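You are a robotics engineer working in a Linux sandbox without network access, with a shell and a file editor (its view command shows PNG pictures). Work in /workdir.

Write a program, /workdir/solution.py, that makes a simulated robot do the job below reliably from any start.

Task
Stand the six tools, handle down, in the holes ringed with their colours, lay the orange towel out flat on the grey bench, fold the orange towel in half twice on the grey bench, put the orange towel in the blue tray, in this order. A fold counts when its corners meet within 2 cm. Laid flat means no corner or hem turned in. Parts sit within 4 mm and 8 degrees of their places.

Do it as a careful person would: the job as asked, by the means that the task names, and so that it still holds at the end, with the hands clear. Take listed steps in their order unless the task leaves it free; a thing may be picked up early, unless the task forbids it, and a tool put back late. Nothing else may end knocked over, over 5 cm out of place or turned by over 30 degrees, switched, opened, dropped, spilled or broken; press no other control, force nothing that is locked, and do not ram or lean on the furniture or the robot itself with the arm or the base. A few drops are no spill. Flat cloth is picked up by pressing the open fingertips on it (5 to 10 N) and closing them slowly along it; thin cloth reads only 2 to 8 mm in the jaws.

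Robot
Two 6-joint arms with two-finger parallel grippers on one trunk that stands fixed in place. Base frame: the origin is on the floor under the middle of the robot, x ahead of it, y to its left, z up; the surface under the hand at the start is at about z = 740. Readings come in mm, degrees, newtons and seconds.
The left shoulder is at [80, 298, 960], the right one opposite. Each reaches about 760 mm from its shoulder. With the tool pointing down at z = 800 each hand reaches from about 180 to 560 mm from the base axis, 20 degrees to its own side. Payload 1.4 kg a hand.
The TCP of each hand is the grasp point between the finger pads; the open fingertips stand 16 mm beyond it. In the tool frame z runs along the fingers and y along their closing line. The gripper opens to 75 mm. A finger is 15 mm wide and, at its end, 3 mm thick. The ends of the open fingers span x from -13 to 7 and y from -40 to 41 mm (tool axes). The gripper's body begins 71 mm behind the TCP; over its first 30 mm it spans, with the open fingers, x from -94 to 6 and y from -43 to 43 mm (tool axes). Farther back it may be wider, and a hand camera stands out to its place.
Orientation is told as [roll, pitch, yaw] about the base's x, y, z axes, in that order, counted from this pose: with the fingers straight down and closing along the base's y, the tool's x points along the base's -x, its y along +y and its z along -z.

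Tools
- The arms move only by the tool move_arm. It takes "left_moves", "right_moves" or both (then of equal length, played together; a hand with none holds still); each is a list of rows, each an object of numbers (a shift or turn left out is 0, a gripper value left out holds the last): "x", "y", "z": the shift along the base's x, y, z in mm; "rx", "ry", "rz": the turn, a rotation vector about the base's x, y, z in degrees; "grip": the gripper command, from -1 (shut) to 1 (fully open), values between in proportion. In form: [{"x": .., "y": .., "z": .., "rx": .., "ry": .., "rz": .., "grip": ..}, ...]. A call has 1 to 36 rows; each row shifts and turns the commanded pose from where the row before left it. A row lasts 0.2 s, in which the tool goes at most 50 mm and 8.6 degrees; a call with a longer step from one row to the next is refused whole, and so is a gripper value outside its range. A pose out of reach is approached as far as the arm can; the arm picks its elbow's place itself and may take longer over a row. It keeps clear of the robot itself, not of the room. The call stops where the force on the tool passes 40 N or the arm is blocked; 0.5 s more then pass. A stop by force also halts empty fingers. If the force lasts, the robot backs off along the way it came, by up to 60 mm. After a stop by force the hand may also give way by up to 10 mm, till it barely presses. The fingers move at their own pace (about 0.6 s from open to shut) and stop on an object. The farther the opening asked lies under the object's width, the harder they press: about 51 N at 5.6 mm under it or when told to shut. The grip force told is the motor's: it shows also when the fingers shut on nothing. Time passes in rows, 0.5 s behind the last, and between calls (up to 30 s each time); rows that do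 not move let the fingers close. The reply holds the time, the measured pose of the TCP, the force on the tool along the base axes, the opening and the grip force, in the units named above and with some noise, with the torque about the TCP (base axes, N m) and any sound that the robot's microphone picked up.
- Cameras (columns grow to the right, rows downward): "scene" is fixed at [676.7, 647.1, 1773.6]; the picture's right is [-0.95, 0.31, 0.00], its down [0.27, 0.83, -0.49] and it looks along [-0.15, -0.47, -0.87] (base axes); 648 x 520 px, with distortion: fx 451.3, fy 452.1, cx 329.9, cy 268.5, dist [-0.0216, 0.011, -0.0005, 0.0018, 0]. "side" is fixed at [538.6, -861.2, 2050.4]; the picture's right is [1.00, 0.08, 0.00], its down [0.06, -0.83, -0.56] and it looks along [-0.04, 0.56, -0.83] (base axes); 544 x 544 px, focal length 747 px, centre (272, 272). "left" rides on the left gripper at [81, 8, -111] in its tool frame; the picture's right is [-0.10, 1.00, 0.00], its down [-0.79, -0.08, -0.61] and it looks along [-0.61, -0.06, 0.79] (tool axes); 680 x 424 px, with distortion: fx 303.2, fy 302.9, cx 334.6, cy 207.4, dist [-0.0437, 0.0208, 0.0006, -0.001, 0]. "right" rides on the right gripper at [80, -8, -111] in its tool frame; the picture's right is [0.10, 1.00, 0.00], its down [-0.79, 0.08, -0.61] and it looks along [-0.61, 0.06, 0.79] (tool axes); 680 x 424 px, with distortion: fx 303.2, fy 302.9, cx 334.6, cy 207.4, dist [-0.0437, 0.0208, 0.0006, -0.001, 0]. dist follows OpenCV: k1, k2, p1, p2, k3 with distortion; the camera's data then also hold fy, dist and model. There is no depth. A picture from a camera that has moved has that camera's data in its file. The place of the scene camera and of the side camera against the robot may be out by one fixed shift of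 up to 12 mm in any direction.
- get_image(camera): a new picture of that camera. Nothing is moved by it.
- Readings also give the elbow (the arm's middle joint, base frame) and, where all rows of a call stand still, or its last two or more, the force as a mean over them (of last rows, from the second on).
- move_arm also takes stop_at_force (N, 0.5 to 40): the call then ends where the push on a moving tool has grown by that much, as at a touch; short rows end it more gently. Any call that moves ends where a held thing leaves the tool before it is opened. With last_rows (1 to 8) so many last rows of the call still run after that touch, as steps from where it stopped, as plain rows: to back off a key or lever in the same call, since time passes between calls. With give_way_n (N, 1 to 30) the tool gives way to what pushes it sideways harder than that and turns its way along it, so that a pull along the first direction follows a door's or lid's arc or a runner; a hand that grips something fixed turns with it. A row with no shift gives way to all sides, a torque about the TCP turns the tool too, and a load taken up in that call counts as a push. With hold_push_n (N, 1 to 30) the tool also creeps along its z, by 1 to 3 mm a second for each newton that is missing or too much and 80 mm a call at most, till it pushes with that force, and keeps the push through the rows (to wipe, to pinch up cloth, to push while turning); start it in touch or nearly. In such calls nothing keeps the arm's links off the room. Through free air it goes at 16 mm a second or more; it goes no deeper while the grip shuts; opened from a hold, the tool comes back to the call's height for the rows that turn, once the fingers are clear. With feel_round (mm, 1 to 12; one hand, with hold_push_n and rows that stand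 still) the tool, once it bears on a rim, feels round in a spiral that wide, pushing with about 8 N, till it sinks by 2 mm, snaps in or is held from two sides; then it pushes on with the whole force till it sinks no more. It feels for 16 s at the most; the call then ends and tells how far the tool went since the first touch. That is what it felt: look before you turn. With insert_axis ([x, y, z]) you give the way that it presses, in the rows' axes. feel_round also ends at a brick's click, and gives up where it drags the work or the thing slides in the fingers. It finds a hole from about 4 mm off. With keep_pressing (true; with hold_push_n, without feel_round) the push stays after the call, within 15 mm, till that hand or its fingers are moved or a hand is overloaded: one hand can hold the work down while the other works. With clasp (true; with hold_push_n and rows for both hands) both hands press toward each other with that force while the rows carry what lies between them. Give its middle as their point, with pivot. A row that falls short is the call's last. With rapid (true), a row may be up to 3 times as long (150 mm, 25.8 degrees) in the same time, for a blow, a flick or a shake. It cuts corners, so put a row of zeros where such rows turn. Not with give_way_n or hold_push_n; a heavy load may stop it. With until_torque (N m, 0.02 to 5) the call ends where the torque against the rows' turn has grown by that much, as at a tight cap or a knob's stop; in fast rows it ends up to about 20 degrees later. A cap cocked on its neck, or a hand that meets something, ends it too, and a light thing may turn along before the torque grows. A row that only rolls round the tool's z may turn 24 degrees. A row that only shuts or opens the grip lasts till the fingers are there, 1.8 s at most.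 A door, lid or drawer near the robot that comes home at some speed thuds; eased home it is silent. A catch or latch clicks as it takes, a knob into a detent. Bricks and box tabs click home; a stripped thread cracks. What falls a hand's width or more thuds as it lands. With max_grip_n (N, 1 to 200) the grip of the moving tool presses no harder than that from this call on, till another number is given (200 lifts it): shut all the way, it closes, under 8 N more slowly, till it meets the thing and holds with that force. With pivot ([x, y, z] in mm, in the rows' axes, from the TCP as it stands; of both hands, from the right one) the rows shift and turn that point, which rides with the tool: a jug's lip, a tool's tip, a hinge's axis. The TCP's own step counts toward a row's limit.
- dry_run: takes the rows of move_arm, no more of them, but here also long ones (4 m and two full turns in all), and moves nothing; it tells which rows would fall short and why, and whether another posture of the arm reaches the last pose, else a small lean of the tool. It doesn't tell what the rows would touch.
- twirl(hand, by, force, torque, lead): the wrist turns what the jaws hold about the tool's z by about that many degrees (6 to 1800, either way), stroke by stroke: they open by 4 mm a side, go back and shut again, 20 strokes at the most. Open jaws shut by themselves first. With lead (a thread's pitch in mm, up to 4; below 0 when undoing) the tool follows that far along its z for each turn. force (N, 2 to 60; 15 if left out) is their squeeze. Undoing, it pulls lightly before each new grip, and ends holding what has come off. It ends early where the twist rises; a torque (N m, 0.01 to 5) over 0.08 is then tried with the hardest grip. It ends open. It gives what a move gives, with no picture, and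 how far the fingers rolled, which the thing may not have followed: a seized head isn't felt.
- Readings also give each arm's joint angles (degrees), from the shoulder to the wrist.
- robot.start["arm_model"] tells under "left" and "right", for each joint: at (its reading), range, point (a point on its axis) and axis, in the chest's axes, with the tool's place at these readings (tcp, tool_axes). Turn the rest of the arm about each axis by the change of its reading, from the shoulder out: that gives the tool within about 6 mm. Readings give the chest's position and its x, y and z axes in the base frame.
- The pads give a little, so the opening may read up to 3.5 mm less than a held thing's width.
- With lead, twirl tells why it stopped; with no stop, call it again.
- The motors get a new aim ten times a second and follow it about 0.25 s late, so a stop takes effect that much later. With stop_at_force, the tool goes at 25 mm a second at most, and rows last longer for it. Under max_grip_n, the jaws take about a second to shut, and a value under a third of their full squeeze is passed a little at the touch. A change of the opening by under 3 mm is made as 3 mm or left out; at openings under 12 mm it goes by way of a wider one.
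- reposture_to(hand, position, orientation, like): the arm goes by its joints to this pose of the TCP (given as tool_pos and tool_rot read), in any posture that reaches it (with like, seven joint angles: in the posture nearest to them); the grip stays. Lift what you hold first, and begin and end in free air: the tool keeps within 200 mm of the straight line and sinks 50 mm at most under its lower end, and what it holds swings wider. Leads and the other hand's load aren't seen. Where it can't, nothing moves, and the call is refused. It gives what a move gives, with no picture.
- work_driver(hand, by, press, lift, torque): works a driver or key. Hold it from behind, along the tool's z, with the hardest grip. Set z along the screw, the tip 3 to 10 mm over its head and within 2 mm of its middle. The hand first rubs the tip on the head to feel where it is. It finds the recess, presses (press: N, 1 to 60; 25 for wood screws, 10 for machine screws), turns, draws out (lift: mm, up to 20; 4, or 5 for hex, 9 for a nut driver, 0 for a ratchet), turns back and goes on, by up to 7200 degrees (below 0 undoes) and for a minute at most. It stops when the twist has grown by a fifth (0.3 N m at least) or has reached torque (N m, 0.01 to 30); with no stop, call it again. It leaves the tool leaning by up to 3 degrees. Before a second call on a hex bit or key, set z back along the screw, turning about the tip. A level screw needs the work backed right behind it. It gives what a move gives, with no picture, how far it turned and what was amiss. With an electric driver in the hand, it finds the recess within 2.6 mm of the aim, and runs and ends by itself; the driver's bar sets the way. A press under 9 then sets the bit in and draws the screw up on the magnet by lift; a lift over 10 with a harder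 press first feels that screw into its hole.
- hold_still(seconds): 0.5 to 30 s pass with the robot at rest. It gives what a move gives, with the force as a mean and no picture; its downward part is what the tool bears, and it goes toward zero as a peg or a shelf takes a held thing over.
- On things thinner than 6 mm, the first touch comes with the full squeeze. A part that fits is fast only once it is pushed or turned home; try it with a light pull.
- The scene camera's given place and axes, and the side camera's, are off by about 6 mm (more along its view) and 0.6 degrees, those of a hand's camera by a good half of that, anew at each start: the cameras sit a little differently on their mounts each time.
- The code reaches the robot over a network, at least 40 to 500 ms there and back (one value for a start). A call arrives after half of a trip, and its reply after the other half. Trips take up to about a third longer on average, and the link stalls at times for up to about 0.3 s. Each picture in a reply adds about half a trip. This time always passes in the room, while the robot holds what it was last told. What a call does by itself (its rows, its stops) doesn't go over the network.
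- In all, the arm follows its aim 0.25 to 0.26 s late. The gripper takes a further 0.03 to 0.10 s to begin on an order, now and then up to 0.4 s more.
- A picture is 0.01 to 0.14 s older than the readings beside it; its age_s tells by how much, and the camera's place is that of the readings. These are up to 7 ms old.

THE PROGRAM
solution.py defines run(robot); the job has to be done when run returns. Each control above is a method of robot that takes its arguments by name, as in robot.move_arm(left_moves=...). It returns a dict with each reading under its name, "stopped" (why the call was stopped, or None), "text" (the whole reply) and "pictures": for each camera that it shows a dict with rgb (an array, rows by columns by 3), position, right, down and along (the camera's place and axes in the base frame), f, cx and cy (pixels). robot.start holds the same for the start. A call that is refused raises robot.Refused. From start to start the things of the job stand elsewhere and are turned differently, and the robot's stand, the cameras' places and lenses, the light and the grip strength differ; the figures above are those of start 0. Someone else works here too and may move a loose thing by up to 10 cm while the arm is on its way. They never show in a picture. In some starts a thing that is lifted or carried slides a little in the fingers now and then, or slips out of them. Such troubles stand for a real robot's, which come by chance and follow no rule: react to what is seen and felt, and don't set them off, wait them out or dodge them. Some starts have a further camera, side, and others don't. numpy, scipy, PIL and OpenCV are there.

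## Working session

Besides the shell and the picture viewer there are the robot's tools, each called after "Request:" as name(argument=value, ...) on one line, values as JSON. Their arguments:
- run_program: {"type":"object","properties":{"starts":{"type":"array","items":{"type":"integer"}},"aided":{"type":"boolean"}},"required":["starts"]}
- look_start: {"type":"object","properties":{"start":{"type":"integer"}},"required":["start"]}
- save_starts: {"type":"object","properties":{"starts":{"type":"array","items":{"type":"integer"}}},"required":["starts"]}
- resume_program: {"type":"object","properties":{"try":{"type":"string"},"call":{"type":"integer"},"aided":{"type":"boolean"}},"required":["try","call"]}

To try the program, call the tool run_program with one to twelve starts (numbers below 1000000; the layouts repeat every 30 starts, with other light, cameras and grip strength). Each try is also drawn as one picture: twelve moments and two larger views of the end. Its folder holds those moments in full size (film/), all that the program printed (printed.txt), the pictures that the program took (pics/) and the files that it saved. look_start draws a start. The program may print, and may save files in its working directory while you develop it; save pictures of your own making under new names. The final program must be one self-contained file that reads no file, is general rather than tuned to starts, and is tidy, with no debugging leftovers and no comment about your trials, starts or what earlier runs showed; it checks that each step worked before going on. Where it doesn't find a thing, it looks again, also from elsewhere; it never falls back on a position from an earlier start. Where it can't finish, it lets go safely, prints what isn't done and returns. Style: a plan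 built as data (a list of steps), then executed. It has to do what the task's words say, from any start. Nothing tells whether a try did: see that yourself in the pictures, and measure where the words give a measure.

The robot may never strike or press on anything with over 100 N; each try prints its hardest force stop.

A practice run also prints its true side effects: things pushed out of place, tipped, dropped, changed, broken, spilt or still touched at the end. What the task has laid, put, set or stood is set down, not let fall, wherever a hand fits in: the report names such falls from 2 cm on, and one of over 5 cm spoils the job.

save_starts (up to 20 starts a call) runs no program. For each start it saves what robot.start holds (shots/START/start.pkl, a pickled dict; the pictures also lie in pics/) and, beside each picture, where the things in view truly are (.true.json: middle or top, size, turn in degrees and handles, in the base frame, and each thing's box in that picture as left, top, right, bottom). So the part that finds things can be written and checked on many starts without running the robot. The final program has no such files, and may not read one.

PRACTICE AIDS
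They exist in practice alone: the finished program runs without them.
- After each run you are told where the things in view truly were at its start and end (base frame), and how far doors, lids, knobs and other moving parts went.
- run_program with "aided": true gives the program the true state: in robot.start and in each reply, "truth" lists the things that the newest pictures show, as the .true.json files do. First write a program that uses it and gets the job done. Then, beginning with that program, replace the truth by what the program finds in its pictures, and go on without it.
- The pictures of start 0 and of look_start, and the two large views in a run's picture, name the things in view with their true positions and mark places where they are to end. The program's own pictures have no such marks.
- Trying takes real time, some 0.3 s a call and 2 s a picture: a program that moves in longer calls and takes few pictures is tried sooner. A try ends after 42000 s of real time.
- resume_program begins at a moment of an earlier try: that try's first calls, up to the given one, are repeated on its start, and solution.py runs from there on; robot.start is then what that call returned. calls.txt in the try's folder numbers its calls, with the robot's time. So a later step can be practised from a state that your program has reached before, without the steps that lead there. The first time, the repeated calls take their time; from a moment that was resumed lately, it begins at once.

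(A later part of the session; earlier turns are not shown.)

```bash
cd /workdir; cat dev/src/20_views.py dev/src/40_arms.py
```

```text
# ---------------------------------------------------------------- pictures

def camera_pose(picture):
    u, _, v = np.linalg.svd(np.column_stack([picture['right'], picture['down'], picture['along']]))
    return np.array(picture['position'], float), u @ v


def sample(image, uv):
    """Image values at pixel places; whole numbers are the pixels' corners."""
    uv = np.clip(uv, -1e4, 1e4).astype(np.float32) - 0.5
    return cv2.remap(image, uv[..., 0], uv[..., 1], cv2.INTER_LINEAR)


class View:
    """A picture, with the best known pose of its camera."""

    def __init__(self, name, picture, pose):
        self.name, self.rgb, self.pose = name, picture['rgb'], pose
        self.focal = np.array([picture['f'], picture.get('fy', picture['f'])])
        self.centre = np.array([picture['cx'], picture['cy']])
        self.dist = np.array(picture.get('dist', np.zeros(5)), float)
        self.lab = cv2.cvtColor(self.rgb.astype(np.float32) / 255, cv2.COLOR_RGB2Lab)
        self.free = np.ones(self.rgb.shape[:2], np.float32)

    def project(self, points, pose=None):
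        C, R = pose or self.pose
        local = (np.asarray(points, float) - C) @ R
        depth = np.maximum(local[..., 2], 1e-3)
        x, y = local[..., 0] / depth, local[..., 1] / depth
        k1, k2, p1, p2, k3 = self.dist
        r2 = np.minimum(x * x + y * y, 4)
        s = 1 + r2 * (k1 + r2 * (k2 + r2 * k3))
        bent = np.stack([x * s + 2 * p1 * x * y + p2 * (r2 + 2 * x * x), y * s + p1 * (r2 + 2 * y * y) + 2 * p2 * x * y], -1)
        return bent * self.focal + self.centre

    def rays(self, uv):
        uv = np.asarray(uv, float)
        xy = cv2.undistortPoints(((uv - self.centre) / self.focal).reshape(-1, 1, 2), np.eye(3), self.dist).reshape(uv.shape)
        return unit(np.concatenate([xy, np.ones_like(xy[..., :1])], -1)) @ self.pose[1].T

    def on_level(self, uv, z):
        d = self.rays(uv)
        return self.pose[0] + d * (z - self.pose[0][2]) / np.minimum(d[..., 2:], -1e-3)

    def hide(self, parts):
        """Marks what lies behind these convex parts as not to be read."""
        for part in parts:
            if ((part - self.pose[0]) @ self.pose[1][:, 2]).min() > 5:
                cv2.fillConvexPoly(self.free, cv2.convexHull(np.round(np.clip(self.project(part), -4000, 4000)).astype(np.int32)), 0)

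    def sees(self, points, pose=None):
        return sample(self.free, self.project(points, pose)[None])[0] > 0.99

    def edges(self, points, tangents, reach, pose=None, signs=None):
        """Seeks the picture's edge across each model edge; signs give the expected Lab step along the normal."""
        uv = self.project(points, pose)
        tangent = unit(self.project(points + 0.5 * tangents, pose) - uv)
        normal = tangent[:, ::-1] * [1, -1]
        s = np.arange(-reach - 2, reach + 2.01, 0.5)
        lines = uv[:, None] + s[:, None] * normal[:, None]
        profile = sum(sample(self.lab, lines + k * tangent[:, None]) for k in (-1, 0, 1)) / 3
        slope = 2 * gaussian_filter1d(profile, 1.4, axis=1, order=1)
        strength = length(slope * [0.6, 1, 1]) if signs is None else np.einsum('nsc,nc->ns', slope, signs)
        usable = sample(self.free, lines) > 0.99
        usable[:, 3:-3] &= usable[:, :-6] & usable[:, 6:]
        peaks = (strength[:, 1:-1] >= strength[:, :-2]) & (strength[:, 1:-1] >= strength[:, 2:]) & usable[:, 1:-1]
        merit = np.where(peaks, strength[:, 1:-1] * np.exp(-0.5 * (s[1:-1] / reach) ** 2), 0)[:, 3:-3]
        i, k = np.arange(len(uv)), merit.argmax(1) + 4
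        a, b, c = strength[i, k - 1], strength[i, k], strength[i, k + 1]
        shift = s[k] + 0.25 * (a - c) / np.minimum(a - 2 * b + c, -1e-6)
        found = (merit.max(1) > 0) & (b > 1.5) & usable[:, len(s) // 2]
        return uv + shift[:, None] * normal, normal, found


class Plan:
    """A level grid of square cells on which pictures are laid out as seen from above."""

    def __init__(self, low, high, cell):
        self.low, self.cell = np.array(low[:2], float), cell
        self.shape = tuple(np.ceil((np.array(high[:2]) - self.low) / cell).astype(int) + 1)
        self.xy = self.low + cell * np.stack(np.indices(self.shape), -1)

    def lay(self, view, image, z):
        return sample(image, view.project(np.dstack([self.xy, np.full(self.shape, z)])))

    def index(self, points):
        return (np.asarray(points, float)[..., :2] - self.low) / self.cell

    def read(self, grid, points):
        ij = self.index(points)
        return sample(grid.astype(np.float32), ij[..., ::-1].reshape(-1, ij.shape[-2] if ij.ndim > 1 else 1, 2) + 0.5).reshape(ij.shape[:-1])

    def fill(self, polygon):
        grid = np.zeros(self.shape, np.uint8)
        cv2.fillPoly(grid, [np.round(self.index(polygon)[:, ::-1] * 16).astype(np.int32)], 1, shift=4)
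        return grid > 0


# Hue, its tolerance, and the least saturation of each colour.
HUES = {'red': (2, 10, 0.45), 'yellow': (47, 8, 0.62), 'green': (135, 40, 0.3), 'blue': (212, 22, 0.35),
        'purple': (275, 32, 0.28), 'orange': (20, 11, 0.5)}


def colour_mask(view, colour):
    hsv = cv2.cvtColor(cv2.GaussianBlur(view.rgb, (0, 0), 0.7).astype(np.float32) / 255, cv2.COLOR_RGB2HSV)
    if colour == 'black':
        level = np.percentile(hsv[..., 2], 70)
        return (hsv[..., 2] < 0.42 * level) * (hsv[..., 1] * hsv[..., 2] < 0.09) * view.free
    hue, tolerance, saturation = HUES[colour]
    return ((abs(wrap(hsv[..., 0] - hue)) < tolerance) & (hsv[..., 1] > saturation) & (hsv[..., 2] > 0.1)) * view.free


# ---------------------------------------------------------------- arms

FULL_OPENING = 75.0
FINGERTIPS = np.array([[5.8, -39.0, 13.5], [5.8, 39.0, 13.5]])
# How far the command must lead each joint before it moves, upward and downward in angle.
FRICTION = np.array([[0.3, 1.5, 0.85, 1.3, 1.1, 0.85], [-0.3, -1.45, -1.35, -1.3, -1.1, -0.85]])
GEAR_PLAY = np.array([0.25, 0.0, 0.0, 0.0, 0.1, 0.1])
STIFFNESS = np.array([80.0, 80.0, 80.0, 10.0, 10.0, 10.0])  # N m for one radian
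WRIST_LEAD = np.array([0.0, 0.0, 0.0, 0.6, 0.6, 0.6])  # rows by which the slow wrist is led
# Spread of an arm's errors: six joint offsets, the camera's shift and turn, the wrist's sag.
ARM_ERROR_SPREAD = np.array([1.0, 1.0, 1.2, 2.0, 2.0, 2.0, 3.5, 3.5, 3.5, 0.35, 0.35, 0.35, 0.4])

# Cuts through a finger: tool z, the x of its slanting edge, its thickness.
FINGER_CUTS = ((16, -7, 3), (-10, -29, 9), (-32, -49, 15), (-42, -65, 19), (-55, -95, 24), (-70, -97, 27))


def box_corners(low, high):
    return np.array([[x, y, z] for x in (low[0], high[0]) for y in (low[1], high[1]) for z in (low[2], high[2])], float)


def gripper_parts(opening):
    """Convex parts of the hand, each by its corners in the tool's frame."""
    parts = [box_corners((-94, -43, -101), (6, 43, -71)), box_corners((-80, -35, -200), (-8, 35, -101)), box_corners((72, -20, -134), (96, 20, -109))]
    for side in (-1, 1):
        cuts = [[(x, side * (opening / 2 + y), z) for x in (7, edge) for y in (0, thickness)] for z, edge, thickness in FINGER_CUTS]
        parts += [np.array(a + b, float) for a, b in zip(cuts, cuts[1:])]
    return parts


@lru_cache(maxsize=None)
def gripper_points(opening, count=5):
    """Points all over the hand, in the tool's frame."""
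    pairs = [(a, b) for part in gripper_parts(opening) for k, a in enumerate(part) for b in part[k + 1:]]
    return np.unique(np.round([a + s * (b - a) for a, b in pairs for s in np.linspace(0, 1, count)]), axis=0)


def body_of(side, pose, opening):
    """Centres and radii of balls that cover the hand and its arm."""
    q = inverse(side, *pose)
    (shoulder, elbow, pitch, wrist), _ = arm_chain(side, q)
    crook = elbow + rz(q[0]) @ ry(q[1] + q[2]) @ [-60, 0, 0]
    motor = wrist + rz(q[0]) @ ry(q[1:4].sum()) @ [-66, 0, 0]
    links = [(shoulder + elbow) / 2, elbow, *np.linspace(crook, pitch, 5), wrist, motor]
    hand = pose[0] + gripper_points(5 * round(opening / 5), 3) @ pose[1].T
    return np.vstack([links, hand]), np.append([35, 45, 40, 36, 36, 38, 50, 42, 46], np.zeros(len(hand)))


class Arm:
    """One arm: what it reads, what it was told, and its calibration."""

    def __init__(self, name, start):
        self.name, self.side = name, SIDES[name]
        self.errors = np.zeros(len(ARM_ERROR_SPREAD))
        self.q, self.way = None, np.zeros(6)
        self.read(start)
        self.aim = self.q.copy()
        p, R = forward(self.side, self.q)
        C, axes = camera_pose(start['pictures'][name])
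        self.given_mount = R.T @ (C - p), R.T @ axes

    def read(self, reply):
        R = Rotation.from_euler('xyz', reply[self.name + '_tool_rot'], degrees=True).as_matrix() @ hand_axes(0)
        self.note(inverse(self.side, np.array(reply[self.name + '_tool_pos']), R))
        self.width = reply[self.name + '_gripper_width']
        self.force = np.array(reply.get(self.name + '_mean force', reply[self.name + '_ft_force']))

    def read_picture(self, picture):
        C, axes = camera_pose(picture)
        R = axes @ self.given_mount[1].T
        self.note(inverse(self.side, C - R @ self.given_mount[0], R))

    def note(self, q):
        if self.q is not None:
            self.way = np.clip(self.way + (q - self.q) / np.maximum(GEAR_PLAY, 0.2), -1, 1)
        self.q = q

    def true_joints(self, q, way=0.0, errors=None):
        errors = self.errors if errors is None else errors
        reach = UPPER_ARM * np.sin(np.radians(q[1])) + FOREARM * np.sin(np.radians(q[1] + q[2] - ELBOW_BEND))
        sag = np.array([0, 0.0013 * (reach - 300), 0, (0.9 + errors[12]) * np.sin(np.radians(q[1:4].sum())), 0, 0])
        return q + errors[:6] + sag - GEAR_PLAY * way

    def joints_for(self, pose):
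        q = inverse(self.side, *pose)
        return 2 * q - self.true_joints(q)

    def slack(self, pose):
        q = self.joints_for(pose)
        return slack(q) if q[2] > ELBOW_BEND + 3 else q[2] - 24 - length(forward(self.side, self.true_joints(q))[0] - pose[0]) / 3

    @property
    def pose(self):
        return forward(self.side, self.true_joints(self.q, self.way))

    def mount(self, errors=None):
        return nudged(self.given_mount, (self.errors if errors is None else errors)[6:12])

    def camera(self, pose=None, errors=None):
        (p, R), (C, axes) = pose or self.pose, self.mount(errors)
        return p + R @ C, R @ axes

    def tool_for(self, camera):
        C, axes = self.mount()
        R = camera[1] @ axes.T
        return camera[0] - R @ C, R

    def hide_gripper(self, view):
        """Marks the fingers and the gripper's body as not to be read in this hand's picture."""
        half = self.width / 2
        parts = [[(x, y, z) for x, z in ((9, -69), (-90, -69), (9, -90)) for y in (-60, 60)]]
        for s in (-1, 1):
            parts.append([(x, s * (half + y), z) for x, z, thick in ((8, 17, 4), (-5, 17, 4), (8, -8, 7), (-22, -8, 7)) for y in (-0.5, thick)])
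            parts.append([(x, s * (half + y), z) for x, z, thick in ((8, -8, 7), (-22, -8, 7), (9, -50, 19), (9, -70, 21), (-72, -70, 21))
                          for y in (-0.5, thick)])
        for part in parts:
            hull = cv2.convexHull(np.round(view.project(part, self.mount())).astype(np.int32))
            cv2.fillConvexPoly(view.free, hull, 0)
        view.free = cv2.erode(view.free, np.ones((3, 3)))

    def lean_for(self, q, force):
        """How far the command must lie beyond the joints for the tool to push with this force."""
        return np.degrees(np.degrees(jacobian(self.side, q)[:3].T @ force / 1000) / STIFFNESS)

    def aims(self, track):
        """Commands, one for each row, that take the joints along a track in spite of their friction."""
        where, lead, out = self.q.copy(), np.clip(self.aim - self.q, FRICTION[1], FRICTION[0]), []
        for k, q in enumerate(track):
            step = q - where
            moves = abs(step) > 0.12
            lead = np.where(moves, np.where(step > 0, FRICTION[0], FRICTION[1]), lead)
            where = np.where(moves, q, where)
            out.append(where + lead + WRIST_LEAD * (track[min(k + 1, len(track) - 1)] - q))
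        return out


def pose_between(a, b, share):
    return a[0] + share * (b[0] - a[0]), turn(share * turn_of(b[1] @ a[1].T)) @ a[1]


class Rig:
    """Both arms and all cameras."""

    def __init__(self, robot):
        self.robot = robot
        self.arms = {name: Arm(name, robot.start) for name in SIDES}
        self.left, self.right = self.arms['left'], self.arms['right']
        self.fixed = {name: camera_pose(p) for name, p in robot.start['pictures'].items() if name not in SIDES}
        self.stopped = None

    def other(self, arm):
        return self.right if arm is self.left else self.left

    def look(self, name):
        picture = self.robot.get_image(camera=name)['pictures'][name]
        if name in self.fixed:
            return View(name, picture, self.fixed[name])
        arm = self.arms[name]
        arm.read_picture(picture)
        view = View(name, picture, arm.camera())
        view.joints = arm.q, arm.way
        arm.hide_gripper(view)
        return view

    def play(self, aims, grips=None, rest=0, **options):
        """Sends joint commands, a list for each arm, as rows; grips lists an opening (mm) or None for each of them."""
        grips = grips or {}
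        rows = {arm: [] for arm in aims}
        last = {arm: forward(arm.side, arm.aim) for arm in aims}
        for k in range(len(next(iter(aims.values())))):
            poses = {arm: forward(arm.side, aims[arm][k]) for arm in aims}
            steps = {arm: np.append(poses[arm][0] - last[arm][0], turn_of(poses[arm][1] @ last[arm][1].T)) for arm in aims}
            parts = 1 + int(max(max(length(s[:3]) / 49, length(s[3:]) / 8.5) for s in steps.values()))
            for arm in aims:
                row = dict(zip(('x', 'y', 'z', 'rx', 'ry', 'rz'), (steps[arm] / parts).tolist()))
                if arm in grips and grips[arm][k] is not None:
                    row['grip'] = float(np.clip(2 * grips[arm][k] / FULL_OPENING - 1, -1, 1))
                rows[arm] += [row] * parts
            last = poses
        count = len(next(iter(rows.values()))) + rest
        for first in range(0, count, 36):
            reply = self.robot.move_arm(**{arm.name + '_moves': (rows[arm] + [{}] * rest)[first:first + 36] for arm in aims}, **options)
            self.take(reply)
            if self.stopped:
                break
        for arm in aims:
            arm.aim = arm.q.copy() if self.stopped else aims[arm][-1]
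        return not self.stopped

    def take(self, reply):
        self.stopped = reply['stopped']
        for arm in self.arms.values():
            arm.read(reply)

    def tracks(self, paths, speed, straight=True):
        """Joint tracks, row by row, through the waypoints of each arm; all arms pass their waypoints together."""
        last = {arm: arm.pose for arm in paths}
        tracks = {arm: [] for arm in paths}
        for k in range(len(next(iter(paths.values())))):
            ends = {arm: (arm.joints_for(last[arm]), arm.joints_for(paths[arm][k])) for arm in paths}
            need = max(max(length(paths[arm][k][0] - last[arm][0]) / (0.2 * speed), length(turn_of(paths[arm][k][1] @ last[arm][1].T)) / 6.5,
                           abs(ends[arm][1] - ends[arm][0]).max() / 7) for arm in paths)
            shares = np.linspace(0, 1, int(np.ceil(need + 1e-6)) + 1)[1:]
            for arm in paths:
                a, b = ends[arm]
                tracks[arm] += [arm.joints_for(pose_between(last[arm], paths[arm][k], s)) if straight else a + s * (b - a) for s in shares]
                last[arm] = paths[arm][k]
        return tracks

    def move(self, paths, speed=160.0, straight=True, openings=None, rest=1, push=None):
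        """Moves the arms through their waypoints, setting the openings at the outset and pushing as told all along."""
        aims = {}
        for arm, track in self.tracks(paths, speed, straight).items():
            track = [np.clip(q, [-170, -80, 20, -86, -86, -116], [170, 115, 172, 86, 86, 116]) for q in track]
            aims[arm] = [a + (0 if push is None else arm.lean_for(q, push)) for a, q in zip(arm.aims(track), track)]
        grips = {arm: [opening] * len(aims[arm]) for arm, opening in (openings or {}).items()}
        return self.play(aims, grips, rest)

    def grip(self, arms, openings, rest=0, **options):
        """Takes the fingers through a list of openings, one for each row, with the arms at rest."""
        return self.play({arm: [arm.aim] * len(openings) for arm in arms}, {arm: openings for arm in arms}, rest, **options)

    def settle(self, goals, tolerance=1.5, point=np.zeros(3), weights=(1, 1, 1), tries=5, swing=True):
        """Works the joints free of their friction until a point of each tool is at its goal; tells the largest miss."""
        for attempt in range(tries + 1):
            aims, worst = {}, 0.0
            for arm, goal in goals.items():
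                p, R = arm.pose
                miss = np.append((goal[0] + goal[1] @ point - p - R @ point) * weights, turn_of(goal[1] @ R.T))
                worst = max(worst, length(miss[:3]))
                if length(miss[:3]) < tolerance and length(miss[3:]) < 1.5 + tolerance / 2:
                    continue
                J = jacobian(arm.side, arm.q)
                J[:3] = (J[:3] + np.radians(np.cross(J[3:].T, R @ point)).T) * np.array(weights)[:, None]
                free, scale = np.array([swing] + [True] * 5), np.array([1, 1, 1, 0.6, 0.6, 0.6])
                for _ in range(2):
                    A = J * scale[:, None] * free
                    step = np.linalg.solve(A.T @ A + np.diag([0.6, 0.6, 0.6, 0.05, 0.05, 0.02]), A.T @ (miss * scale))
                    free = abs(step) > [0.12, 0.15, 0.15, 0.05, 0.05, 0.3]
                lead = arm.aim - arm.q
                needed = np.where(step > 0, FRICTION[0], FRICTION[1]) * 0.9
                needed = np.where(lead / needed > 0.75, lead, needed)
                aims[arm] = [arm.q + np.where(free, step + needed, 0.6 * lead)]
            if not aims or attempt == tries:
                break
            self.play(aims, rest=2)
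        return worst
```

```bash
cd /workdir; cat dev/src/50_survey.py dev/src/65_reach.py dev/src/70_cloth.py
```

```text
# ---------------------------------------------------------------- what stands on the bench

PLATFORM = (0, 0, 828), (168, 435, 35)  # middle and half size of the slab that the arms stand on
TRAY_HALF, TRAY_WALL, TRAY_TOP, TRAY_FLOOR = np.array([150.0, 120.0]), 6.0, 30.0, 4.0


def box_gap(points, centre, half):
    outside = abs(points - centre) - half
    return length(np.maximum(outside, 0)) + np.minimum(outside.max(-1), 0)


def tool_gap(points, handle):
    end, axis = handle
    s = np.clip((points - end) @ axis, 0, TOOL_LENGTH)
    return length(points - end - np.outer(s, axis)) - np.where(s > HANDLE_LENGTH + 15, HEAD_RADIUS, HANDLE_RADIUS)


def level_pose(xy, yaw):
    return at_height(xy, BENCH), rz(yaw)


class Fixture:
    """A rigid thing with a frame of its own, which pictures of its edges keep up to date."""
    middle = np.zeros(3)

    def __init__(self, pose):
        self.pose = pose

    @property
    def yaw(self):
        return heading(self.pose[1][:, 0])

    def to_base(self, points):
        return self.pose[0] + np.asarray(points, float) @ self.pose[1].T

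    def to_local(self, points):
        return (np.asarray(points, float) - self.pose[0]) @ self.pose[1]

    def placed(self, pose):
        return chain(self.pose, pose)

    def anchor(self, view, guesses=()):
        """The thing's frame as the view shows it, or None; it is sought where it was and at the guessed frames."""
        trials = [(self.pose, 3.0, 0.5, (6, 4, 3, 2)), (self.pose, 4.0, 0.5, (16, 10, 6, 4, 3, 2))]
        trials += [(guess, 12.0, 1.5, (12, 8, 5, 3, 2)) for guess in guesses]
        best = (None, None, 0, 0.0)
        for frame, shift, twist, reaches in trials:
            fit = fit_camera(view, chain(undo(frame), view.pose), np.repeat([shift, twist], 3), self.edges, reaches)
            best = max(best, fit, key=lambda f: f[2])
            if best[3] > 0.85:
                break
        pose, _, agree, share = best
        frame = chain(view.pose, undo(pose)) if agree >= 22 and share > 0.5 else None
        LOG('   anchor', type(self).__name__, view.name, agree, share, frame and frame[0] + frame[1] @ self.middle - self.to_base(self.middle))
        if frame and agree >= 50:
            R = rz(heading(frame[1][:, 0]))
            self.pose = frame[0] + (frame[1] - R) @ self.middle, R
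        return frame


class Board(Fixture):
    """The board: which tool belongs in which notch, and where the tools lie that do not stand yet."""

    def __init__(self, pose, notches):
        super().__init__(pose)
        self.notches = notches
        self.lying = {colour: self.in_notch(colour) for colour in COLOURS}

    def in_notch(self, colour):
        return np.array([NOTCH_X[self.notches[colour]], HANDLE_END_Y, NOTCH_Z]), np.array([0.0, -1.0, 0.0])

    def edges(self, eye):
        return board_edges(eye, self.lying)

    def gap(self, points, but=None):
        points = self.to_local(points)
        return np.min([box_gap(points, (0, 0, 0), (*BOARD_HALF, BOARD_TOP))] + [box_gap(points, (-40, y, 0), (130, 4, RAIL_TOP)) for y in RAIL_Y]
                      + [tool_gap(points, handle) for colour, handle in self.lying.items() if colour != but], axis=0)


class Stand(Fixture):
    """The stand, in the frame that the board has while the stand is at its place on it."""
    middle = np.array([STAND_X, 0.0, STAND_TOP])

    def __init__(self, pose, rings):
        super().__init__(pose)
        self.rings, self.filled = rings, set()

    def hole(self, colour):
        return hole_place(self.rings[colour])

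    def in_hole(self, colour):
        return self.hole(colour) - HOLE_DEPTH * UP, UP

    def edges(self, eye):
        return stand_edges(eye, self.rings)

    def gap(self, points):
        points = self.to_local(points)
        return np.min([box_gap(points, (STAND_X, 0, 0), (*STAND_HALF, STAND_TOP))] + [tool_gap(points, self.in_hole(c)) for c in self.filled], axis=0)


class Tray(Fixture):
    """The tray, in a frame on the bench under its middle, x along its length."""

    def gap(self, points):
        points = self.to_local(points)
        wall = abs(box_gap(points[:, :2], 0, TRAY_HALF - TRAY_WALL / 2)) - TRAY_WALL / 2
        return np.maximum(wall, points[:, 2] - TRAY_TOP)


class Scene:
    """The robot and all that is known about the bench."""

    def __init__(self, robot):
        self.rig = Rig(robot)
        self.board = self.stand = self.tray = None

    def gap(self, points, but=None):
        """How far each point is from the rigid things on the bench."""
        return np.min([self.board.gap(points, but)] + [thing.gap(points) for thing in (self.stand, self.tray) if thing and thing is not but], axis=0)

    def clearance(self, points, but=None):
        """The least distance of these points from the bench and the rigid things on it."""
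        return min(points[:, 2].min() - BENCH, self.gap(points, but).min())

    def room(self, arm, pose, opening, other=None, but=None):
        """The least distance of an arm from the things, the robot and the other arm; the fingertips may touch the bench."""
        centres, radii = body_of(arm.side, pose, opening)
        gaps = np.minimum(self.gap(centres, but), box_gap(centres, *PLATFORM))
        behind_tips = (centres - pose[0]) @ pose[1][:, 2] < -20
        room = min((gaps - radii).min(), centres[behind_tips, 2].min() - BENCH)
        if other is not None:
            others, sizes = body_of(-arm.side, other, 45)
            room = min(room, (cdist(centres, others) - radii[:, None] - sizes).min() - 6)
        return room


# ---------------------------------------------------------------- finding the board and calibrating on it

def viewing_pose(arm, target, distance, yaw, roll=0.0):
    """A hand pose that shows the target in the free upper half of the picture, as nearly from above as the arm allows."""
    for lean in range(0, 70, 4):
        R = hand_axes(yaw, lean, roll)
        pose = target - distance * R @ unit([-0.43, 0, 0.9]) - R @ arm.mount()[0], R
        if arm.slack(pose) > 6 and pose[0][0] > 200 and pose[0][2] > BENCH + 120:
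            return pose
    return None


def sight_board(view, board, stand):
    """The camera's pose against the untouched board from this picture alone, with its information matrix, or None."""
    marks = {c: np.array([end + s * axis for s in np.linspace(8, HANDLE_LENGTH - 8, 8)] + [stand.hole(c) + 10 * along(a) for a in range(0, 360, 60)])
             for c, (end, axis) in board.lying.items() if c != 'black'}
    pose = align_colours(view, chain(undo(board.pose), view.pose), marks)
    for spread, reaches in (((10.0, 1.5), (8, 5, 3) if view.name in SIDES else (4, 3)), ((30.0, 4.0), (3, 2))):
        pose, information, agree, share = fit_camera(view, pose, np.repeat(spread, 3), lambda eye: np.hstack([board.edges(eye), stand.edges(eye)]), reaches)
    LOG('  sight', view.name, agree, share)
    return (pose, information) if agree > 70 and share > 0.7 else None


def calibrate(rig, place, sightings, fingertips):
    """Fits the board's place, the arms' errors and the fixed cameras to all sightings of the board at once."""
    names = list(rig.arms) + list(rig.fixed)
    spreads = [ARM_ERROR_SPREAD if name in rig.arms else np.repeat([6.0, 0.5], 3) for name in names]
    cuts = np.cumsum([3] + [len(s) for s in spreads])[:-1]
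    floor = np.diag(np.repeat([0.7, 0.15], 3) ** 2)
    weights = [np.linalg.cholesky(np.linalg.inv(3 * np.linalg.inv(information) + floor)).T for _, _, information in sightings]

    def misfit(x):
        place, *errors = np.split(x, cuts)
        errors, trial = dict(zip(names, errors)), undo(level_pose(place, place[2]))
        out = [x[3:] / np.concatenate(spreads)]
        for (view, seen, _), weight in zip(sightings, weights):
            e = errors[view.name]
            if view.name in rig.arms:
                arm = rig.arms[view.name]
                pose = chain(trial, arm.camera(forward(arm.side, arm.true_joints(*view.joints, e)), e))
            else:
                pose = chain(trial, nudged(view.pose, e))
            out.append(weight @ np.append(pose[0] - seen[0], turn_of(pose[1] @ seen[1].T)))
        for view, tips in fingertips:
            out.append((view.project(FINGERTIPS, rig.arms[view.name].mount(errors[view.name])) - tips).ravel() / 0.8)
        return np.concatenate(out)

    solved = least_squares(misfit, np.append(place, np.zeros(sum(map(len, spreads)))), loss='soft_l1', f_scale=2.0, max_nfev=25)
    misses = length(solved.fun[len(solved.x) - 3:][:6 * len(sightings)].reshape(-1, 6))
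    if misses.max() > 8 and len(sightings) > 6:
        return calibrate(rig, place, [s for s, miss in zip(sightings, misses) if miss < misses.max()], fingertips)
    place, *errors = np.split(solved.x, cuts)
    return level_pose(place, place[2]), dict(zip(names, errors)), solved.fun


def rest_pose(arm):
    """Raised at its own side, out of the cameras' and the other arm's way."""
    return np.array([260.0, 400.0 * arm.side, 1020.0]), hand_axes(25 * arm.side, 20)


def look_at(rig, arm, target, distance, swerve=0.0):
    """A picture of the target from above by this hand, or None if it is out of the arm's range."""
    pose = viewing_pose(arm, target, distance, heading(target - arm_base(arm.side)) + swerve)
    if pose is None:
        return None
    rig.move({arm: [raised(arm.pose, max(pose[0][2] - arm.pose[0][2], 0)), (at_height(pose[0], max(pose[0][2], BENCH + 215)), pose[1])]}, straight=False, rest=4)
    return rig.look(arm.name)


def withdraw(rig):
    """Raises both hands and takes them to their rest."""
    rig.move({arm: [raised(arm.pose, max(BENCH + 215 - arm.pose[0][2], 0))] for arm in rig.arms.values()}, rest=0)
    rig.move({arm: [rest_pose(arm)] for arm in rig.arms.values()}, straight=False, rest=3)


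# Looks at the board by each hand: the place along it, the distance, the hand's heading and its roll.
SURVEY_SHOTS = {'left': ((-20, 330, 0, 0), (20, 260, -45, 10), (60, 250, 30, -12), (-60, 260, 85, 0), (10, 250, 70, -25), (0, 280, 110, 15)),
                'right': ((-20, 430, 55, 0), (30, 380, 25, 20), (0, 380, 95, -10), (-30, 420, 75, 15), (0, 400, 45, -15), (20, 330, 65, 5))}


def locate_board(rig):
    """The rough frame of the board, from the fixed cameras and, if need be, from several places of the left hand."""
    views = [rig.look(name) for name in list(rig.fixed) + ['left']]
    for xy in ((430, 280), (430, 80), (560, 400), None):
        place, yaw, score = max((search_board(view) for view in views), key=lambda found: found[2])
        if score > 0.45 or xy is None and score > 0.3:
            return level_pose(place, yaw), views
        views += [view for view in [xy and look_at(rig, rig.left, at_height(xy, BENCH), 400)] if view]
    raise Failure('the tool board is not in view')


def survey(scene):
    """Finds the board, reads its colours, looks at it from several sides with each hand, and calibrates."""
    rig = scene.rig
    rig.move({arm: [rest_pose(arm)] for arm in rig.arms.values()}, straight=False, openings=dict.fromkeys(rig.arms.values(), FULL_OPENING), rest=3)
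    for attempt in range(3):
        frame, views = locate_board(rig)
        for arm in (rig.right, rig.left):
            for x, distance, yaw, roll in SURVEY_SHOTS[arm.name]:
                pose = viewing_pose(arm, frame[0] + frame[1] @ [x, 0, NOTCH_Z], distance - 25 * attempt, yaw + 7 * attempt, roll)
                if pose is not None:
                    rig.move({arm: [pose]}, straight=False, rest=4)
                    views.append(rig.look(arm.name))
            if arm is rig.right:
                rig.move({arm: [rest_pose(arm)]}, straight=False)
        if learn_from(scene, views) or attempt == 2 and scene.board:
            return
        withdraw(rig)
    raise Failure('the tool board cannot be made out')


def learn_from(scene, views):
    """Reads the colours' order and calibrates; tells whether each hand saw the board often enough."""
    rig = scene.rig
    found = [(view, *search_board(view)) for view in views if view.name == 'left']
    place = np.median([(*xy, yaw) for _, xy, yaw, _ in found], axis=0)
    amounts = sum(score * (length(xy - place[:2]) < 25) * read_colours(view, xy, yaw) for view, xy, yaw, score in found)
    board, stand = Board(level_pose(place, place[2]), assign_colours(amounts[:, :6])), Stand(None, assign_colours(amounts[:, 6:]))
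    sightings = [(view, *seen) for view in views for seen in [sight_board(view, board, stand)] if seen]
    counts = [sum(view.name == name for view, _, _ in sightings) for name in SIDES]
    if counts[0] < 2:
        return False
    fingertips = []
    for arm in rig.arms.values():
        own = [view for view in views if view.name == arm.name]
        tips = find_fingertips(own) if len(own) > 3 else None
        if tips is not None and length(tips - own[0].project(FINGERTIPS, arm.given_mount)).max() < 30:
            fingertips.append((own[0], tips))
    board.pose, errors, fun = calibrate(rig, place, sightings, fingertips)
    stand.pose, scene.board, scene.stand = board.pose, board, stand
    for name, error in errors.items():
        if name in rig.arms:
            rig.arms[name].errors = error
        else:
            rig.fixed[name] = nudged(rig.fixed[name], error)
    LOG('survey', len(views), ''.join(v.name[0] for v, _, _ in sightings), len(fingertips), board.pose[0], board.yaw, 'cost', (fun ** 2).sum(), len(fun), errors)
    return min(counts) >= 3


# ---------------------------------------------------------------- choosing poses and ways that are clear

ROOM_WANTED, SLACK_WANTED = 9.0, 7.0


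def tips_at(point, R):
    """The pose in which the ends of the fingers are at this point, with their lowest corner at its height."""
    return point - 16 * R[:, 2] + 7 * abs(R[2, 0]) * UP, R


def tips_of(pose):
    return pose[0] - tips_at(np.zeros(3), pose[1])[0]


def yaw_of(R):
    """The heading that the hand has once it is set upright."""
    return wrap(heading((swing_onto(R[:, 2], -UP) @ R)[:, 1]) - 90)


def cheapest(scene, arm, options, opening, other, lifts=(0,), but=None):
    """The cost and pose of the best of the options (cost, pose); want of reach or room, at each of the lifts, adds to the cost."""
    best = (np.inf, None)
    for cost, pose in sorted(options, key=lambda option: option[0]):
        if cost >= best[0]:
            break
        cost += 10 * max(SLACK_WANTED - min(arm.slack(raised(pose, lift)) for lift in lifts), 0) ** 1.5
        if cost < best[0]:
            cost += 6 * max(ROOM_WANTED - min(scene.room(arm, raised(pose, lift), opening, other, but) for lift in lifts), 0) ** 1.5
            best = min(best, (cost, pose), key=lambda b: b[0])
    return best


def free_pose(scene, arm, point, R, opening, other=None, last=None):
    """The pose with the fingertips at the point that is turned least from R, and from the last one, yet in reach and clear."""
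    out, options = heading(point - arm_base(arm.side)), []
    for lean in range(-16, 90, 8):
        for roll in (0, -15, 15, -30, 30):
            tilt = turn(roll * along(out)) @ turn(-lean * along(out + 90))
            for swerve in range(-90, 91, 15):
                axes = tilt @ rz(swerve) @ R
                change = 0 if last is None else np.degrees(np.arccos(np.clip((np.trace(axes @ last.T) - 1) / 2, -1, 1)))
                options.append((abs(swerve) + 0.5 * abs(lean) + 0.8 * abs(roll) + 0.3 * change, tips_at(point, axes)))
    cost, pose = cheapest(scene, arm, options, opening, other)
    if cost > 400:
        raise Failure('the %s hand has no room or reach there' % arm.name)
    return pose


def travel(scene, goals, openings=None, rest=3):
    """Takes hands to their goals by a way that is high and wide enough to be clear."""
    rig = scene.rig
    widths = {arm: max(arm.width, (openings or {}).get(arm, 0)) for arm in goals}
    best = (-np.inf, None)
    for height, apart in ((70, 0), (70, 50), (130, 0), (130, 60), (200, 0), (200, 100), (270, 0), (270, 140)):
        paths = {}
        for arm, goal in goals.items():
            other = rig.other(arm)
            paths[arm] = []
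            for pose, beside in ((arm.pose, other.pose), (goal, goals.get(other, other.pose))):
                tips = tips_of(pose)
                away = apart * along(heading(tips - tips_of(beside))) * (length(tips - tips_of(beside)) < 350)
                paths[arm].append(free_pose(scene, arm, at_height(tips + away, max(tips[2], BENCH + height)), pose[1], widths[arm]))
            paths[arm].append(goal)
        poses = {arm: [forward(arm.side, arm.true_joints(q)) for q in track] for arm, track in rig.tracks(paths, 160, straight=False).items()}
        rooms = [min(scene.room(arm, poses[arm][k], widths[arm], poses[rig.other(arm)][k] if len(goals) > 1 else rig.other(arm).pose) for arm in goals)
                 for k in range(len(next(iter(poses.values()))))]
        spare = min(rooms) - min(rooms[0], rooms[-1], 2 * ROOM_WANTED)
        best = max(best, (spare, paths), key=lambda b: b[0])
        if spare > -3:
            break
    LOG('   travel', height, apart, best[0], min(rooms))
    rig.move(best[1], straight=False, openings=openings, rest=rest)


def carry(scene, ways, speed=130.0, rest=1):
    """Takes the fingertips straight through points, each with the axes that the hand should have there."""
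    rig = scene.rig
    last = {arm: arm.pose for arm in rig.arms.values()}
    ways = {arm: [(tips_of(arm.pose), arm.pose[1])] + way for arm, way in ways.items()}
    paths = {arm: [] for arm in ways}
    for k in range(1, len(next(iter(ways.values())))):
        steps = 1 + int(max(max(length(way[k][0] - way[k - 1][0]) / 110, length(turn_of(way[k][1] @ way[k - 1][1].T)) / 40) for way in ways.values()))
        for share in np.arange(1, steps + 1) / steps:
            before = dict(last)
            for checked in (False, True) if len(ways) > 1 else (True,):
                for arm, way in ways.items():
                    other = last[rig.other(arm)] if checked else None
                    last[arm] = free_pose(scene, arm, *pose_between(way[k - 1], way[k], share), arm.width, other, before[arm][1])
            for arm in ways:
                paths[arm].append(last[arm])
    LOG('   carry', {arm.name[0]: ' '.join('%d/%d/%d/%d' % (yaw_of(p[1]), np.degrees(np.arccos(-p[1][2, 2])), arm.slack(p), scene.room(arm, p, arm.width, paths[rig.other(arm)][k] if len(paths) > 1 else None)) for k, p in enumerate(path)) for arm, path in paths.items()})
    return rig.move(paths, speed, rest=rest)


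# ---------------------------------------------------------------- handling cloth

PINCH_OPENING, PINCH_FORCE = 66.0, 4.0


def pinch_pose(scene, arm, point, closing, other, later=None):
    """The cost and pose for a pinch at a point, closing as nearly along this heading as reach and room allow.

    later is a turn that the hand is to make afterwards, and where."""
    options = []
    for yaw in closing + np.arange(-180, 180, 10):
        cost = abs(wrap(yaw + 90 - closing, 180))
        if later:
            swing = heading(point - arm_base(arm.side))
            cost += 0.6 * max(abs(swing + wrap(yaw - swing) + later[0] - heading(later[1] - arm_base(arm.side))) - 100, 0)
        options += [(cost + 0.4 * abs(lean), tips_at(point, hand_axes(yaw, lean))) for lean in (0, 8, 16, 22, 28, 33, 38, -8, -16)]
    return cheapest(scene, arm, options, PINCH_OPENING, other, (0, 60))


def pinch(rig, grips, opening=PINCH_OPENING):
    """Presses the open fingertips on the cloth and closes them slowly along it.

    grips gives each arm's pose in touch with the bench, and how far the hand is to shift while it closes."""
    poses = {arm: pose for arm, (pose, _) in grips.items()}
    rig.move({arm: [raised(pose, 22)] for arm, pose in poses.items()}, openings=dict.fromkeys(grips, opening), rest=2)
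    rig.settle({arm: raised(pose, 22) for arm, pose in poses.items()}, 2.5, weights=(1, 1, 0.3), tries=2)
    rig.move({arm: [raised(pose, 3)] for arm, pose in poses.items()}, speed=45, rest=1)
    for _ in range(3):
        widths = np.append(np.linspace(min(max(arm.width for arm in grips), opening), 13, 9), 0)
        aims = {}
        for arm, ((p, R), shift) in grips.items():
            track = [arm.joints_for((p + UP + shift * (1 - w / opening), R)) for w in np.append(widths[0], widths)]
            aims[arm] = [a + arm.lean_for(q, -(PINCH_FORCE + 0.3 * (k % 2)) * UP) for k, (a, q) in enumerate(zip(arm.aims(track), track))]
        if rig.play(aims, dict.fromkeys(grips, [None, None, *widths[1:]]), rest=3):
            break
    LOG('  shut', *[x for arm, (pose, shift) in grips.items() for x in (arm.pose[0] - pose[0] - shift, arm.force, arm.width)])
```

```bash
cd /workdir; cat dev/devlib.py dev/t4.py dev/env.py dev/c3.py dev/show.py dev/build.sh dev/ed.py dev/lay.py
```

```text
# ======== development helpers (not part of the final program)
import copy, os, pickle, time, traceback
np.set_printoptions(precision=1, suppress=True, linewidth=220)
_STATE = dict(t=0.0, calls=0, truth={}, n=0)
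def LOG(*a):
    with open('log.txt', 'a') as f:
        print('%6.1f #%d' % (_STATE['t'], _STATE['calls']), *[round(float(x), 2) if isinstance(x, (float, np.floating)) else x for x in a], file=f)
def SAVE(name, image):
    _STATE['n'] += 1
    cv2.imwrite('d%03d_%s.png' % (_STATE['n'], name), np.ascontiguousarray(image[..., ::-1]) if image.ndim == 3 else image)
def DUMP(name, thing):
    _STATE['n'] += 1
    pickle.dump(thing, open('d%03d_%s.pkl' % (_STATE['n'], name), 'wb'))
def TRUTH(name):
    return _STATE['truth'].get(name)
def ALIAS():
    import sys, types
    m = types.ModuleType('<run_path>'); m.__dict__.update(globals()); sys.modules['<run_path>'] = m
def _slim(self):
    d = dict(self.__dict__); d.pop('lab', None); d['free'] = d['free'].astype(np.uint8); return d
def _fat(self, d):
    self.__dict__.update(d); self.free = self.free.astype(np.float32); self.lab = cv2.cvtColor(self.rgb.astype(np.float32) / 255, cv2.COLOR_RGB2Lab)
View.__getstate__, View.__setstate__ = _slim, _fat
class Spy:
    def __init__(self, robot):
        ALIAS()
        self._r = robot; self.start = robot.start; self.Refused = robot.Refused
        self._see(robot.start)
    def _see(self, r):
        _STATE['t'] = r.get('t', _STATE['t'])
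        for o in r.get('truth', []):
            if 'top' in o: _STATE.setdefault('places', {})[o['name']] = o
            if 'centre' in o: _STATE['truth'][o['name']] = o
        odd = {k: v for k, v in r.items() if not any(s in k for s in ('tool_', 'ft_force', 'torque', 'gripper_', 'joint angles', 'elbow', 'chest', 'truth', 'pictures', 'text', 'arm_model', 'joints allow', 'mean force', 'taken', 'stops so far', 'stopped in')) and k != 't' and v}
        if odd: LOG('  REPLY', odd)
    def __getattr__(self, name):
        def call(**k):
            r = getattr(self._r, name)(**k)
            _STATE['calls'] += 1
            self._see(r)
            return r
        return call
def CHECKPOINT(tag, scene, *things):
    robot, scene.rig.robot = scene.rig.robot, None
    pickle.dump((scene, things), open('cp_%d.pkl' % _STATE['calls'], 'wb'))
    scene.rig.robot = robot
    LOG('checkpoint', tag)
def RESTORE(robot, path):
    scene, things = pickle.load(open(path, 'rb'))
    scene.rig.robot = robot
    if getattr(scene, 'tray', None) is None:
        scene.tray = None
    _STATE['calls'] = int(path.split('_')[-1][:-4])
    return (scene, *things)
def TOWEL():
    o = TRUTH('orange towel')
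    return np.array(o['own_corners'])
def SNAP(rig, tag, names=None):
    views = [rig.look(n) for n in (names or rig.fixed)]
    DUMP(tag, views)
    o = TRUTH('orange towel') or {}
    LOG('SNAP', _STATE['n'], tag, np.array(o.get('own_corners', [])).astype(int).tolist(), o.get('lies_open'), o.get('top_z'), {k: v for k, v in o.items() if k not in ('name', 'centre', 'corners', 'own_corners', 'lies_open', 'top_z', 'box')})
    return views
def TRUE_TRAY(scene):
    o = TRUTH('blue tray') or _STATE['places']['blue tray']
    scene.tray = Tray(level_pose(o.get('centre', o.get('top')), wrap(o['yaw'] + 90, 180)))
def P(*a): return np.array(a, float)
def two(rig, a, b, Ra, Rb):
    return {rig.left: (np.array(a, float), Ra), rig.right: (np.array(b, float), Rb)}
def go(rig, *steps, **k):
    LOG('   slack', [[round(a.slack(p)) for a, p in poses.items()] for poses in steps])
    rig.move({a: [poses[a] for poses in steps] for a in steps[0]}, **k)

def off(scene, arms, opening=35):
    scene.rig.grip(arms, [opening], rest=1)
    carry(scene, {a: [(tips_of(a.pose) + [0, 0, 70], a.pose[1])] for a in arms}, rest=2)
def ridge(scene, gap, way, axes, **k):
    "way: (x, y, z, heading from the right hand to the left); axes at heading 0"
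    return carry(scene, {a: [(P(x, y, z) + a.side * gap / 2 * along(h), rz(h) @ axes[a]) for x, y, z, h in way] for a in axes}, **k)
def run(robot):
    robot = Spy(robot)
    scene, = RESTORE(robot, '/workdir/runs/022_start6/cp_98.pkl'); rig = scene.rig; L, R = rig.left, rig.right
    rig.look('scene'); c = TOWEL()
    a, b = at_height((c[0] + c[3]) / 2, BENCH), at_height((c[1] + c[2]) / 2, BENCH)
    u = unit(a - b); y = heading(u); m = (a + b) / 2 + 6 * along(y - 90); gap = 210
    axes = {L: hand_axes(180, 14), R: hand_axes(0, 14)}
    grips = {k: (tips_at(m + k.side * gap / 2 * u, rz(y) @ axes[k]), np.zeros(3)) for k in axes}
    LOG([(k.slack(p), scene.room(k, p, 60, grips[rig.other(k)][0])) for k, (p, _) in grips.items()])
    travel(scene, {a: raised(p, 50) for a, (p, _) in grips.items()}, openings={L: 60, R: 60})
    pinch(rig, grips, 60)
    SNAP(rig, 'shut', ['left'])
    ridge(scene, gap, [(m[0], m[1], 950, y), (590, -25, 950, 90)], axes, speed=110, rest=4)
    SNAP(rig, 'hang', ['scene'])
    ridge(scene, gap, [(575, -25, 922, 90), (480, -25, 872, 90), (372, -25, 768, 90), (342, -25, 754, 90)], axes, speed=100, rest=2)
    off(scene, [L, R], 45)
    SNAP(rig, 'half', ['scene'])
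    CHECKPOINT('half', scene)
    c = TOWEL()
    u = unit((c[0] + c[3] - c[1] - c[2]) * [1, 1, 0]); y = heading(u) + 90; gap = 170
    m = at_height(c.mean(0) + 101 * along(y), BENCH) + 5 * u
    best = (-99, None)
    for ln in range(10, 46, 3):
        for lf in range(0, 25, 3):
            axes = {L: hand_axes(180, ln), R: hand_axes(180, lf)}
            ps = {k: tips_at(m + k.side * gap / 2 * along(y), rz(y) @ axes[k]) for k in axes}
            q = min(min(k.slack(raised(p, 40)) - 7, scene.room(k, p, 74, ps[rig.other(k)]) - 12, 0) for k, p in ps.items()) - 0.01 * (ln + lf)
            best = max(best, (q, axes, ln, lf), key=lambda b: b[0])
    axes = best[1]; LOG(best[0], best[2:])
    travel(scene, {a: rest_pose(a) for a in axes})
    grips = {k: (tips_at(m + k.side * gap / 2 * along(y), rz(y) @ axes[k]), np.zeros(3)) for k in axes}
    LOG([(k.slack(p), scene.room(k, p, 74, grips[rig.other(k)][0])) for k, (p, _) in grips.items()])
    travel(scene, {a: raised(p, 50) for a, (p, _) in grips.items()}, openings={L: 74, R: 74})
    pinch(rig, grips, 74)
    SNAP(rig, 'shut', ['left', 'right'])
    ridge(scene, gap, [(m[0], m[1], 900, y), (530, -10, 900, 105)], axes, speed=110, rest=4)
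    SNAP(rig, 'hang', ['scene', 'side'])
    CHECKPOINT('hang', scene)
    ridge(scene, gap, [(525, -10, 862, 105), (435, -34, 817, 105), (375, -50, 770, 105), (340, -60, 758, 105)], axes, speed=90, rest=2)
    SNAP(rig, 'down', ['scene', 'left', 'right'])
    off(scene, [L, R], 45)
    travel(scene, {L: rest_pose(L), R: tips_at(P(470, -100, 870), hand_axes(20, 0))})
    SNAP(rig, 'quarter', ['scene', 'right'])
    CHECKPOINT('quarter', scene)
import glob, sys
sys.path.insert(0, '/workdir/dev')
for _f in sorted(glob.glob('/workdir/dev/src/[0-8]*.py')) + ['/workdir/dev/devlib.py']:
    exec(compile(open(_f).read(), _f, 'exec'))
ALIAS()
from mont import mont
def LOG(*a): print(*[round(float(x), 2) if isinstance(x, (float, np.floating)) else x for x in a])
def SAVE(name, image): pass
def DUMP(name, thing): pass
def load(f): return pickle.load(open(f, 'rb'))
import json
def picture_of(f):
    p = json.load(open(f[:-4] + '.json')); p['rgb'] = cv2.imread(f)[..., ::-1].copy(); return p
class Replay:
    "gives the pictures of a run in their order"
    def __init__(self, run):
        self.start = load('/workdir/shots/%s/start.pkl' % run.split('start')[1])
        self.files = [f for f in sorted(glob.glob('/workdir/runs/%s/pics/*.png' % run)) if not os.path.basename(f).startswith('000')]
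    def get_image(self, camera):
        f = self.files.pop(0); assert camera in os.path.basename(f), (f, camera)
        return {'pictures': {camera: picture_of(f)}}
def survey_views(run, n=14):
    r = Replay(run); rig = Rig(r); views = []
    while len(views) < n:
        name = os.path.basename(r.files[0])[:-4].split('_')[-1]
        if name == 'right' and len(views) > 4 and views[-1].name == 'left': break
        views.append(rig.look(name))
    return rig, views
class Fake:
    "a robot that goes exactly where it is told"
    Refused = Exception
    def __init__(self, scene): self.scene = scene
def fake(scene):
    rig = scene.rig
    def play(aims, grips=None, rest=0, **k):
        for a in aims:
            a.aim = aims[a][-1]; a.q = a.aim.copy()
            if grips and a in grips: a.width = max(grips[a][-1], 4)
        return True
    rig.play = play
    for a in rig.arms.values(): a.aims = lambda track: track
exec(open('/workdir/dev/env.py').read())
import re
src=open('/workdir/dev/'+sys.argv[1]).read()
path=re.search(r"RESTORE\(robot, '(.*?)'",src).group(1)
def RESTORE(robot,path):
    scene,things=load(path); fake(scene); scene.rig.look=lambda n:None; return (scene,*things)
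Spy=lambda r:r
SNAP=CHECKPOINT=lambda *a:None
seq=[np.array(x,float) for x in eval(sys.argv[2])]
TOWEL=lambda:seq.pop(0) if len(seq)>1 else seq[0]
exec(src); t=time.time(); run(None); print(time.time()-t)
exec(open('/workdir/dev/env.py').read())
# usage: show.py cols scale pkl...   shows the views inside the dumps, hand views turned upright
def views_in(o):
    if isinstance(o, View) or type(o).__name__=='View': return [o]
    if isinstance(o,(list,tuple)): return [v for x in o for v in views_in(x)]
    return []
ims=[]
for f in sys.argv[3:]:
    for v in views_in(load(f)):
        im=v.rgb[...,::-1].copy()
        ims.append(cv2.rotate(im,cv2.ROTATE_180) if v.name in SIDES else im)
mont(ims,'/workdir/dev/m.png',int(sys.argv[1]),float(sys.argv[2]))
#!/bin/bash
# usage: build.sh main.py
cd /workdir; cat dev/src/[0-8]*.py dev/devlib.py "$1" > solution.py && python3 -c "
import ast;ast.parse(open('/workdir/solution.py').read())" && date
def sub(f,a,b,n=1):
    f='/workdir/dev/src/'+f if '/' not in f else f
    s=open(f).read(); assert a in s,(f,a); open(f,'w').write(s.replace(a,b) if n==0 else s.replace(a,b,n))
def cut(f,a,b,new):
    "replace from the start of a up to (not including) b; b=None: to the end"
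    f='/workdir/dev/src/'+f if '/' not in f else f
    s=open(f).read(); i=s.index(a); j=len(s) if b is None else s.index(b,i+1); open(f,'w').write(s[:i]+new+s[j:])
def layout(n):
    t=json.load(open(f'/workdir/shots/{n}/pics/000_scene.true.json')); t=t if isinstance(t,list) else t['things']
    b=[o for o in t if o['name']=='tool board'][0]; tr=[o for o in t if o['name']=='blue tray'][0]; be=([o for o in t if o['name']=='grey bench']+[{'top':[[o for o in t if o['name']=='orange towel'][0]['centre'][0]+20,-30,740]}])[0]
    c=lambda o: np.array(o.get('centre',o.get('top'))[:2])
    return (c(b),wrap(b['yaw']+90,180)),(c(tr),wrap(tr['yaw']+90,180)),c(be)
def rect(c,yaw,hx,hy): return (np.array([[-hx,-hy,0],[hx,-hy,0],[hx,hy,0],[-hx,hy,0]])@rz(yaw).T)[:,:2]+c
```

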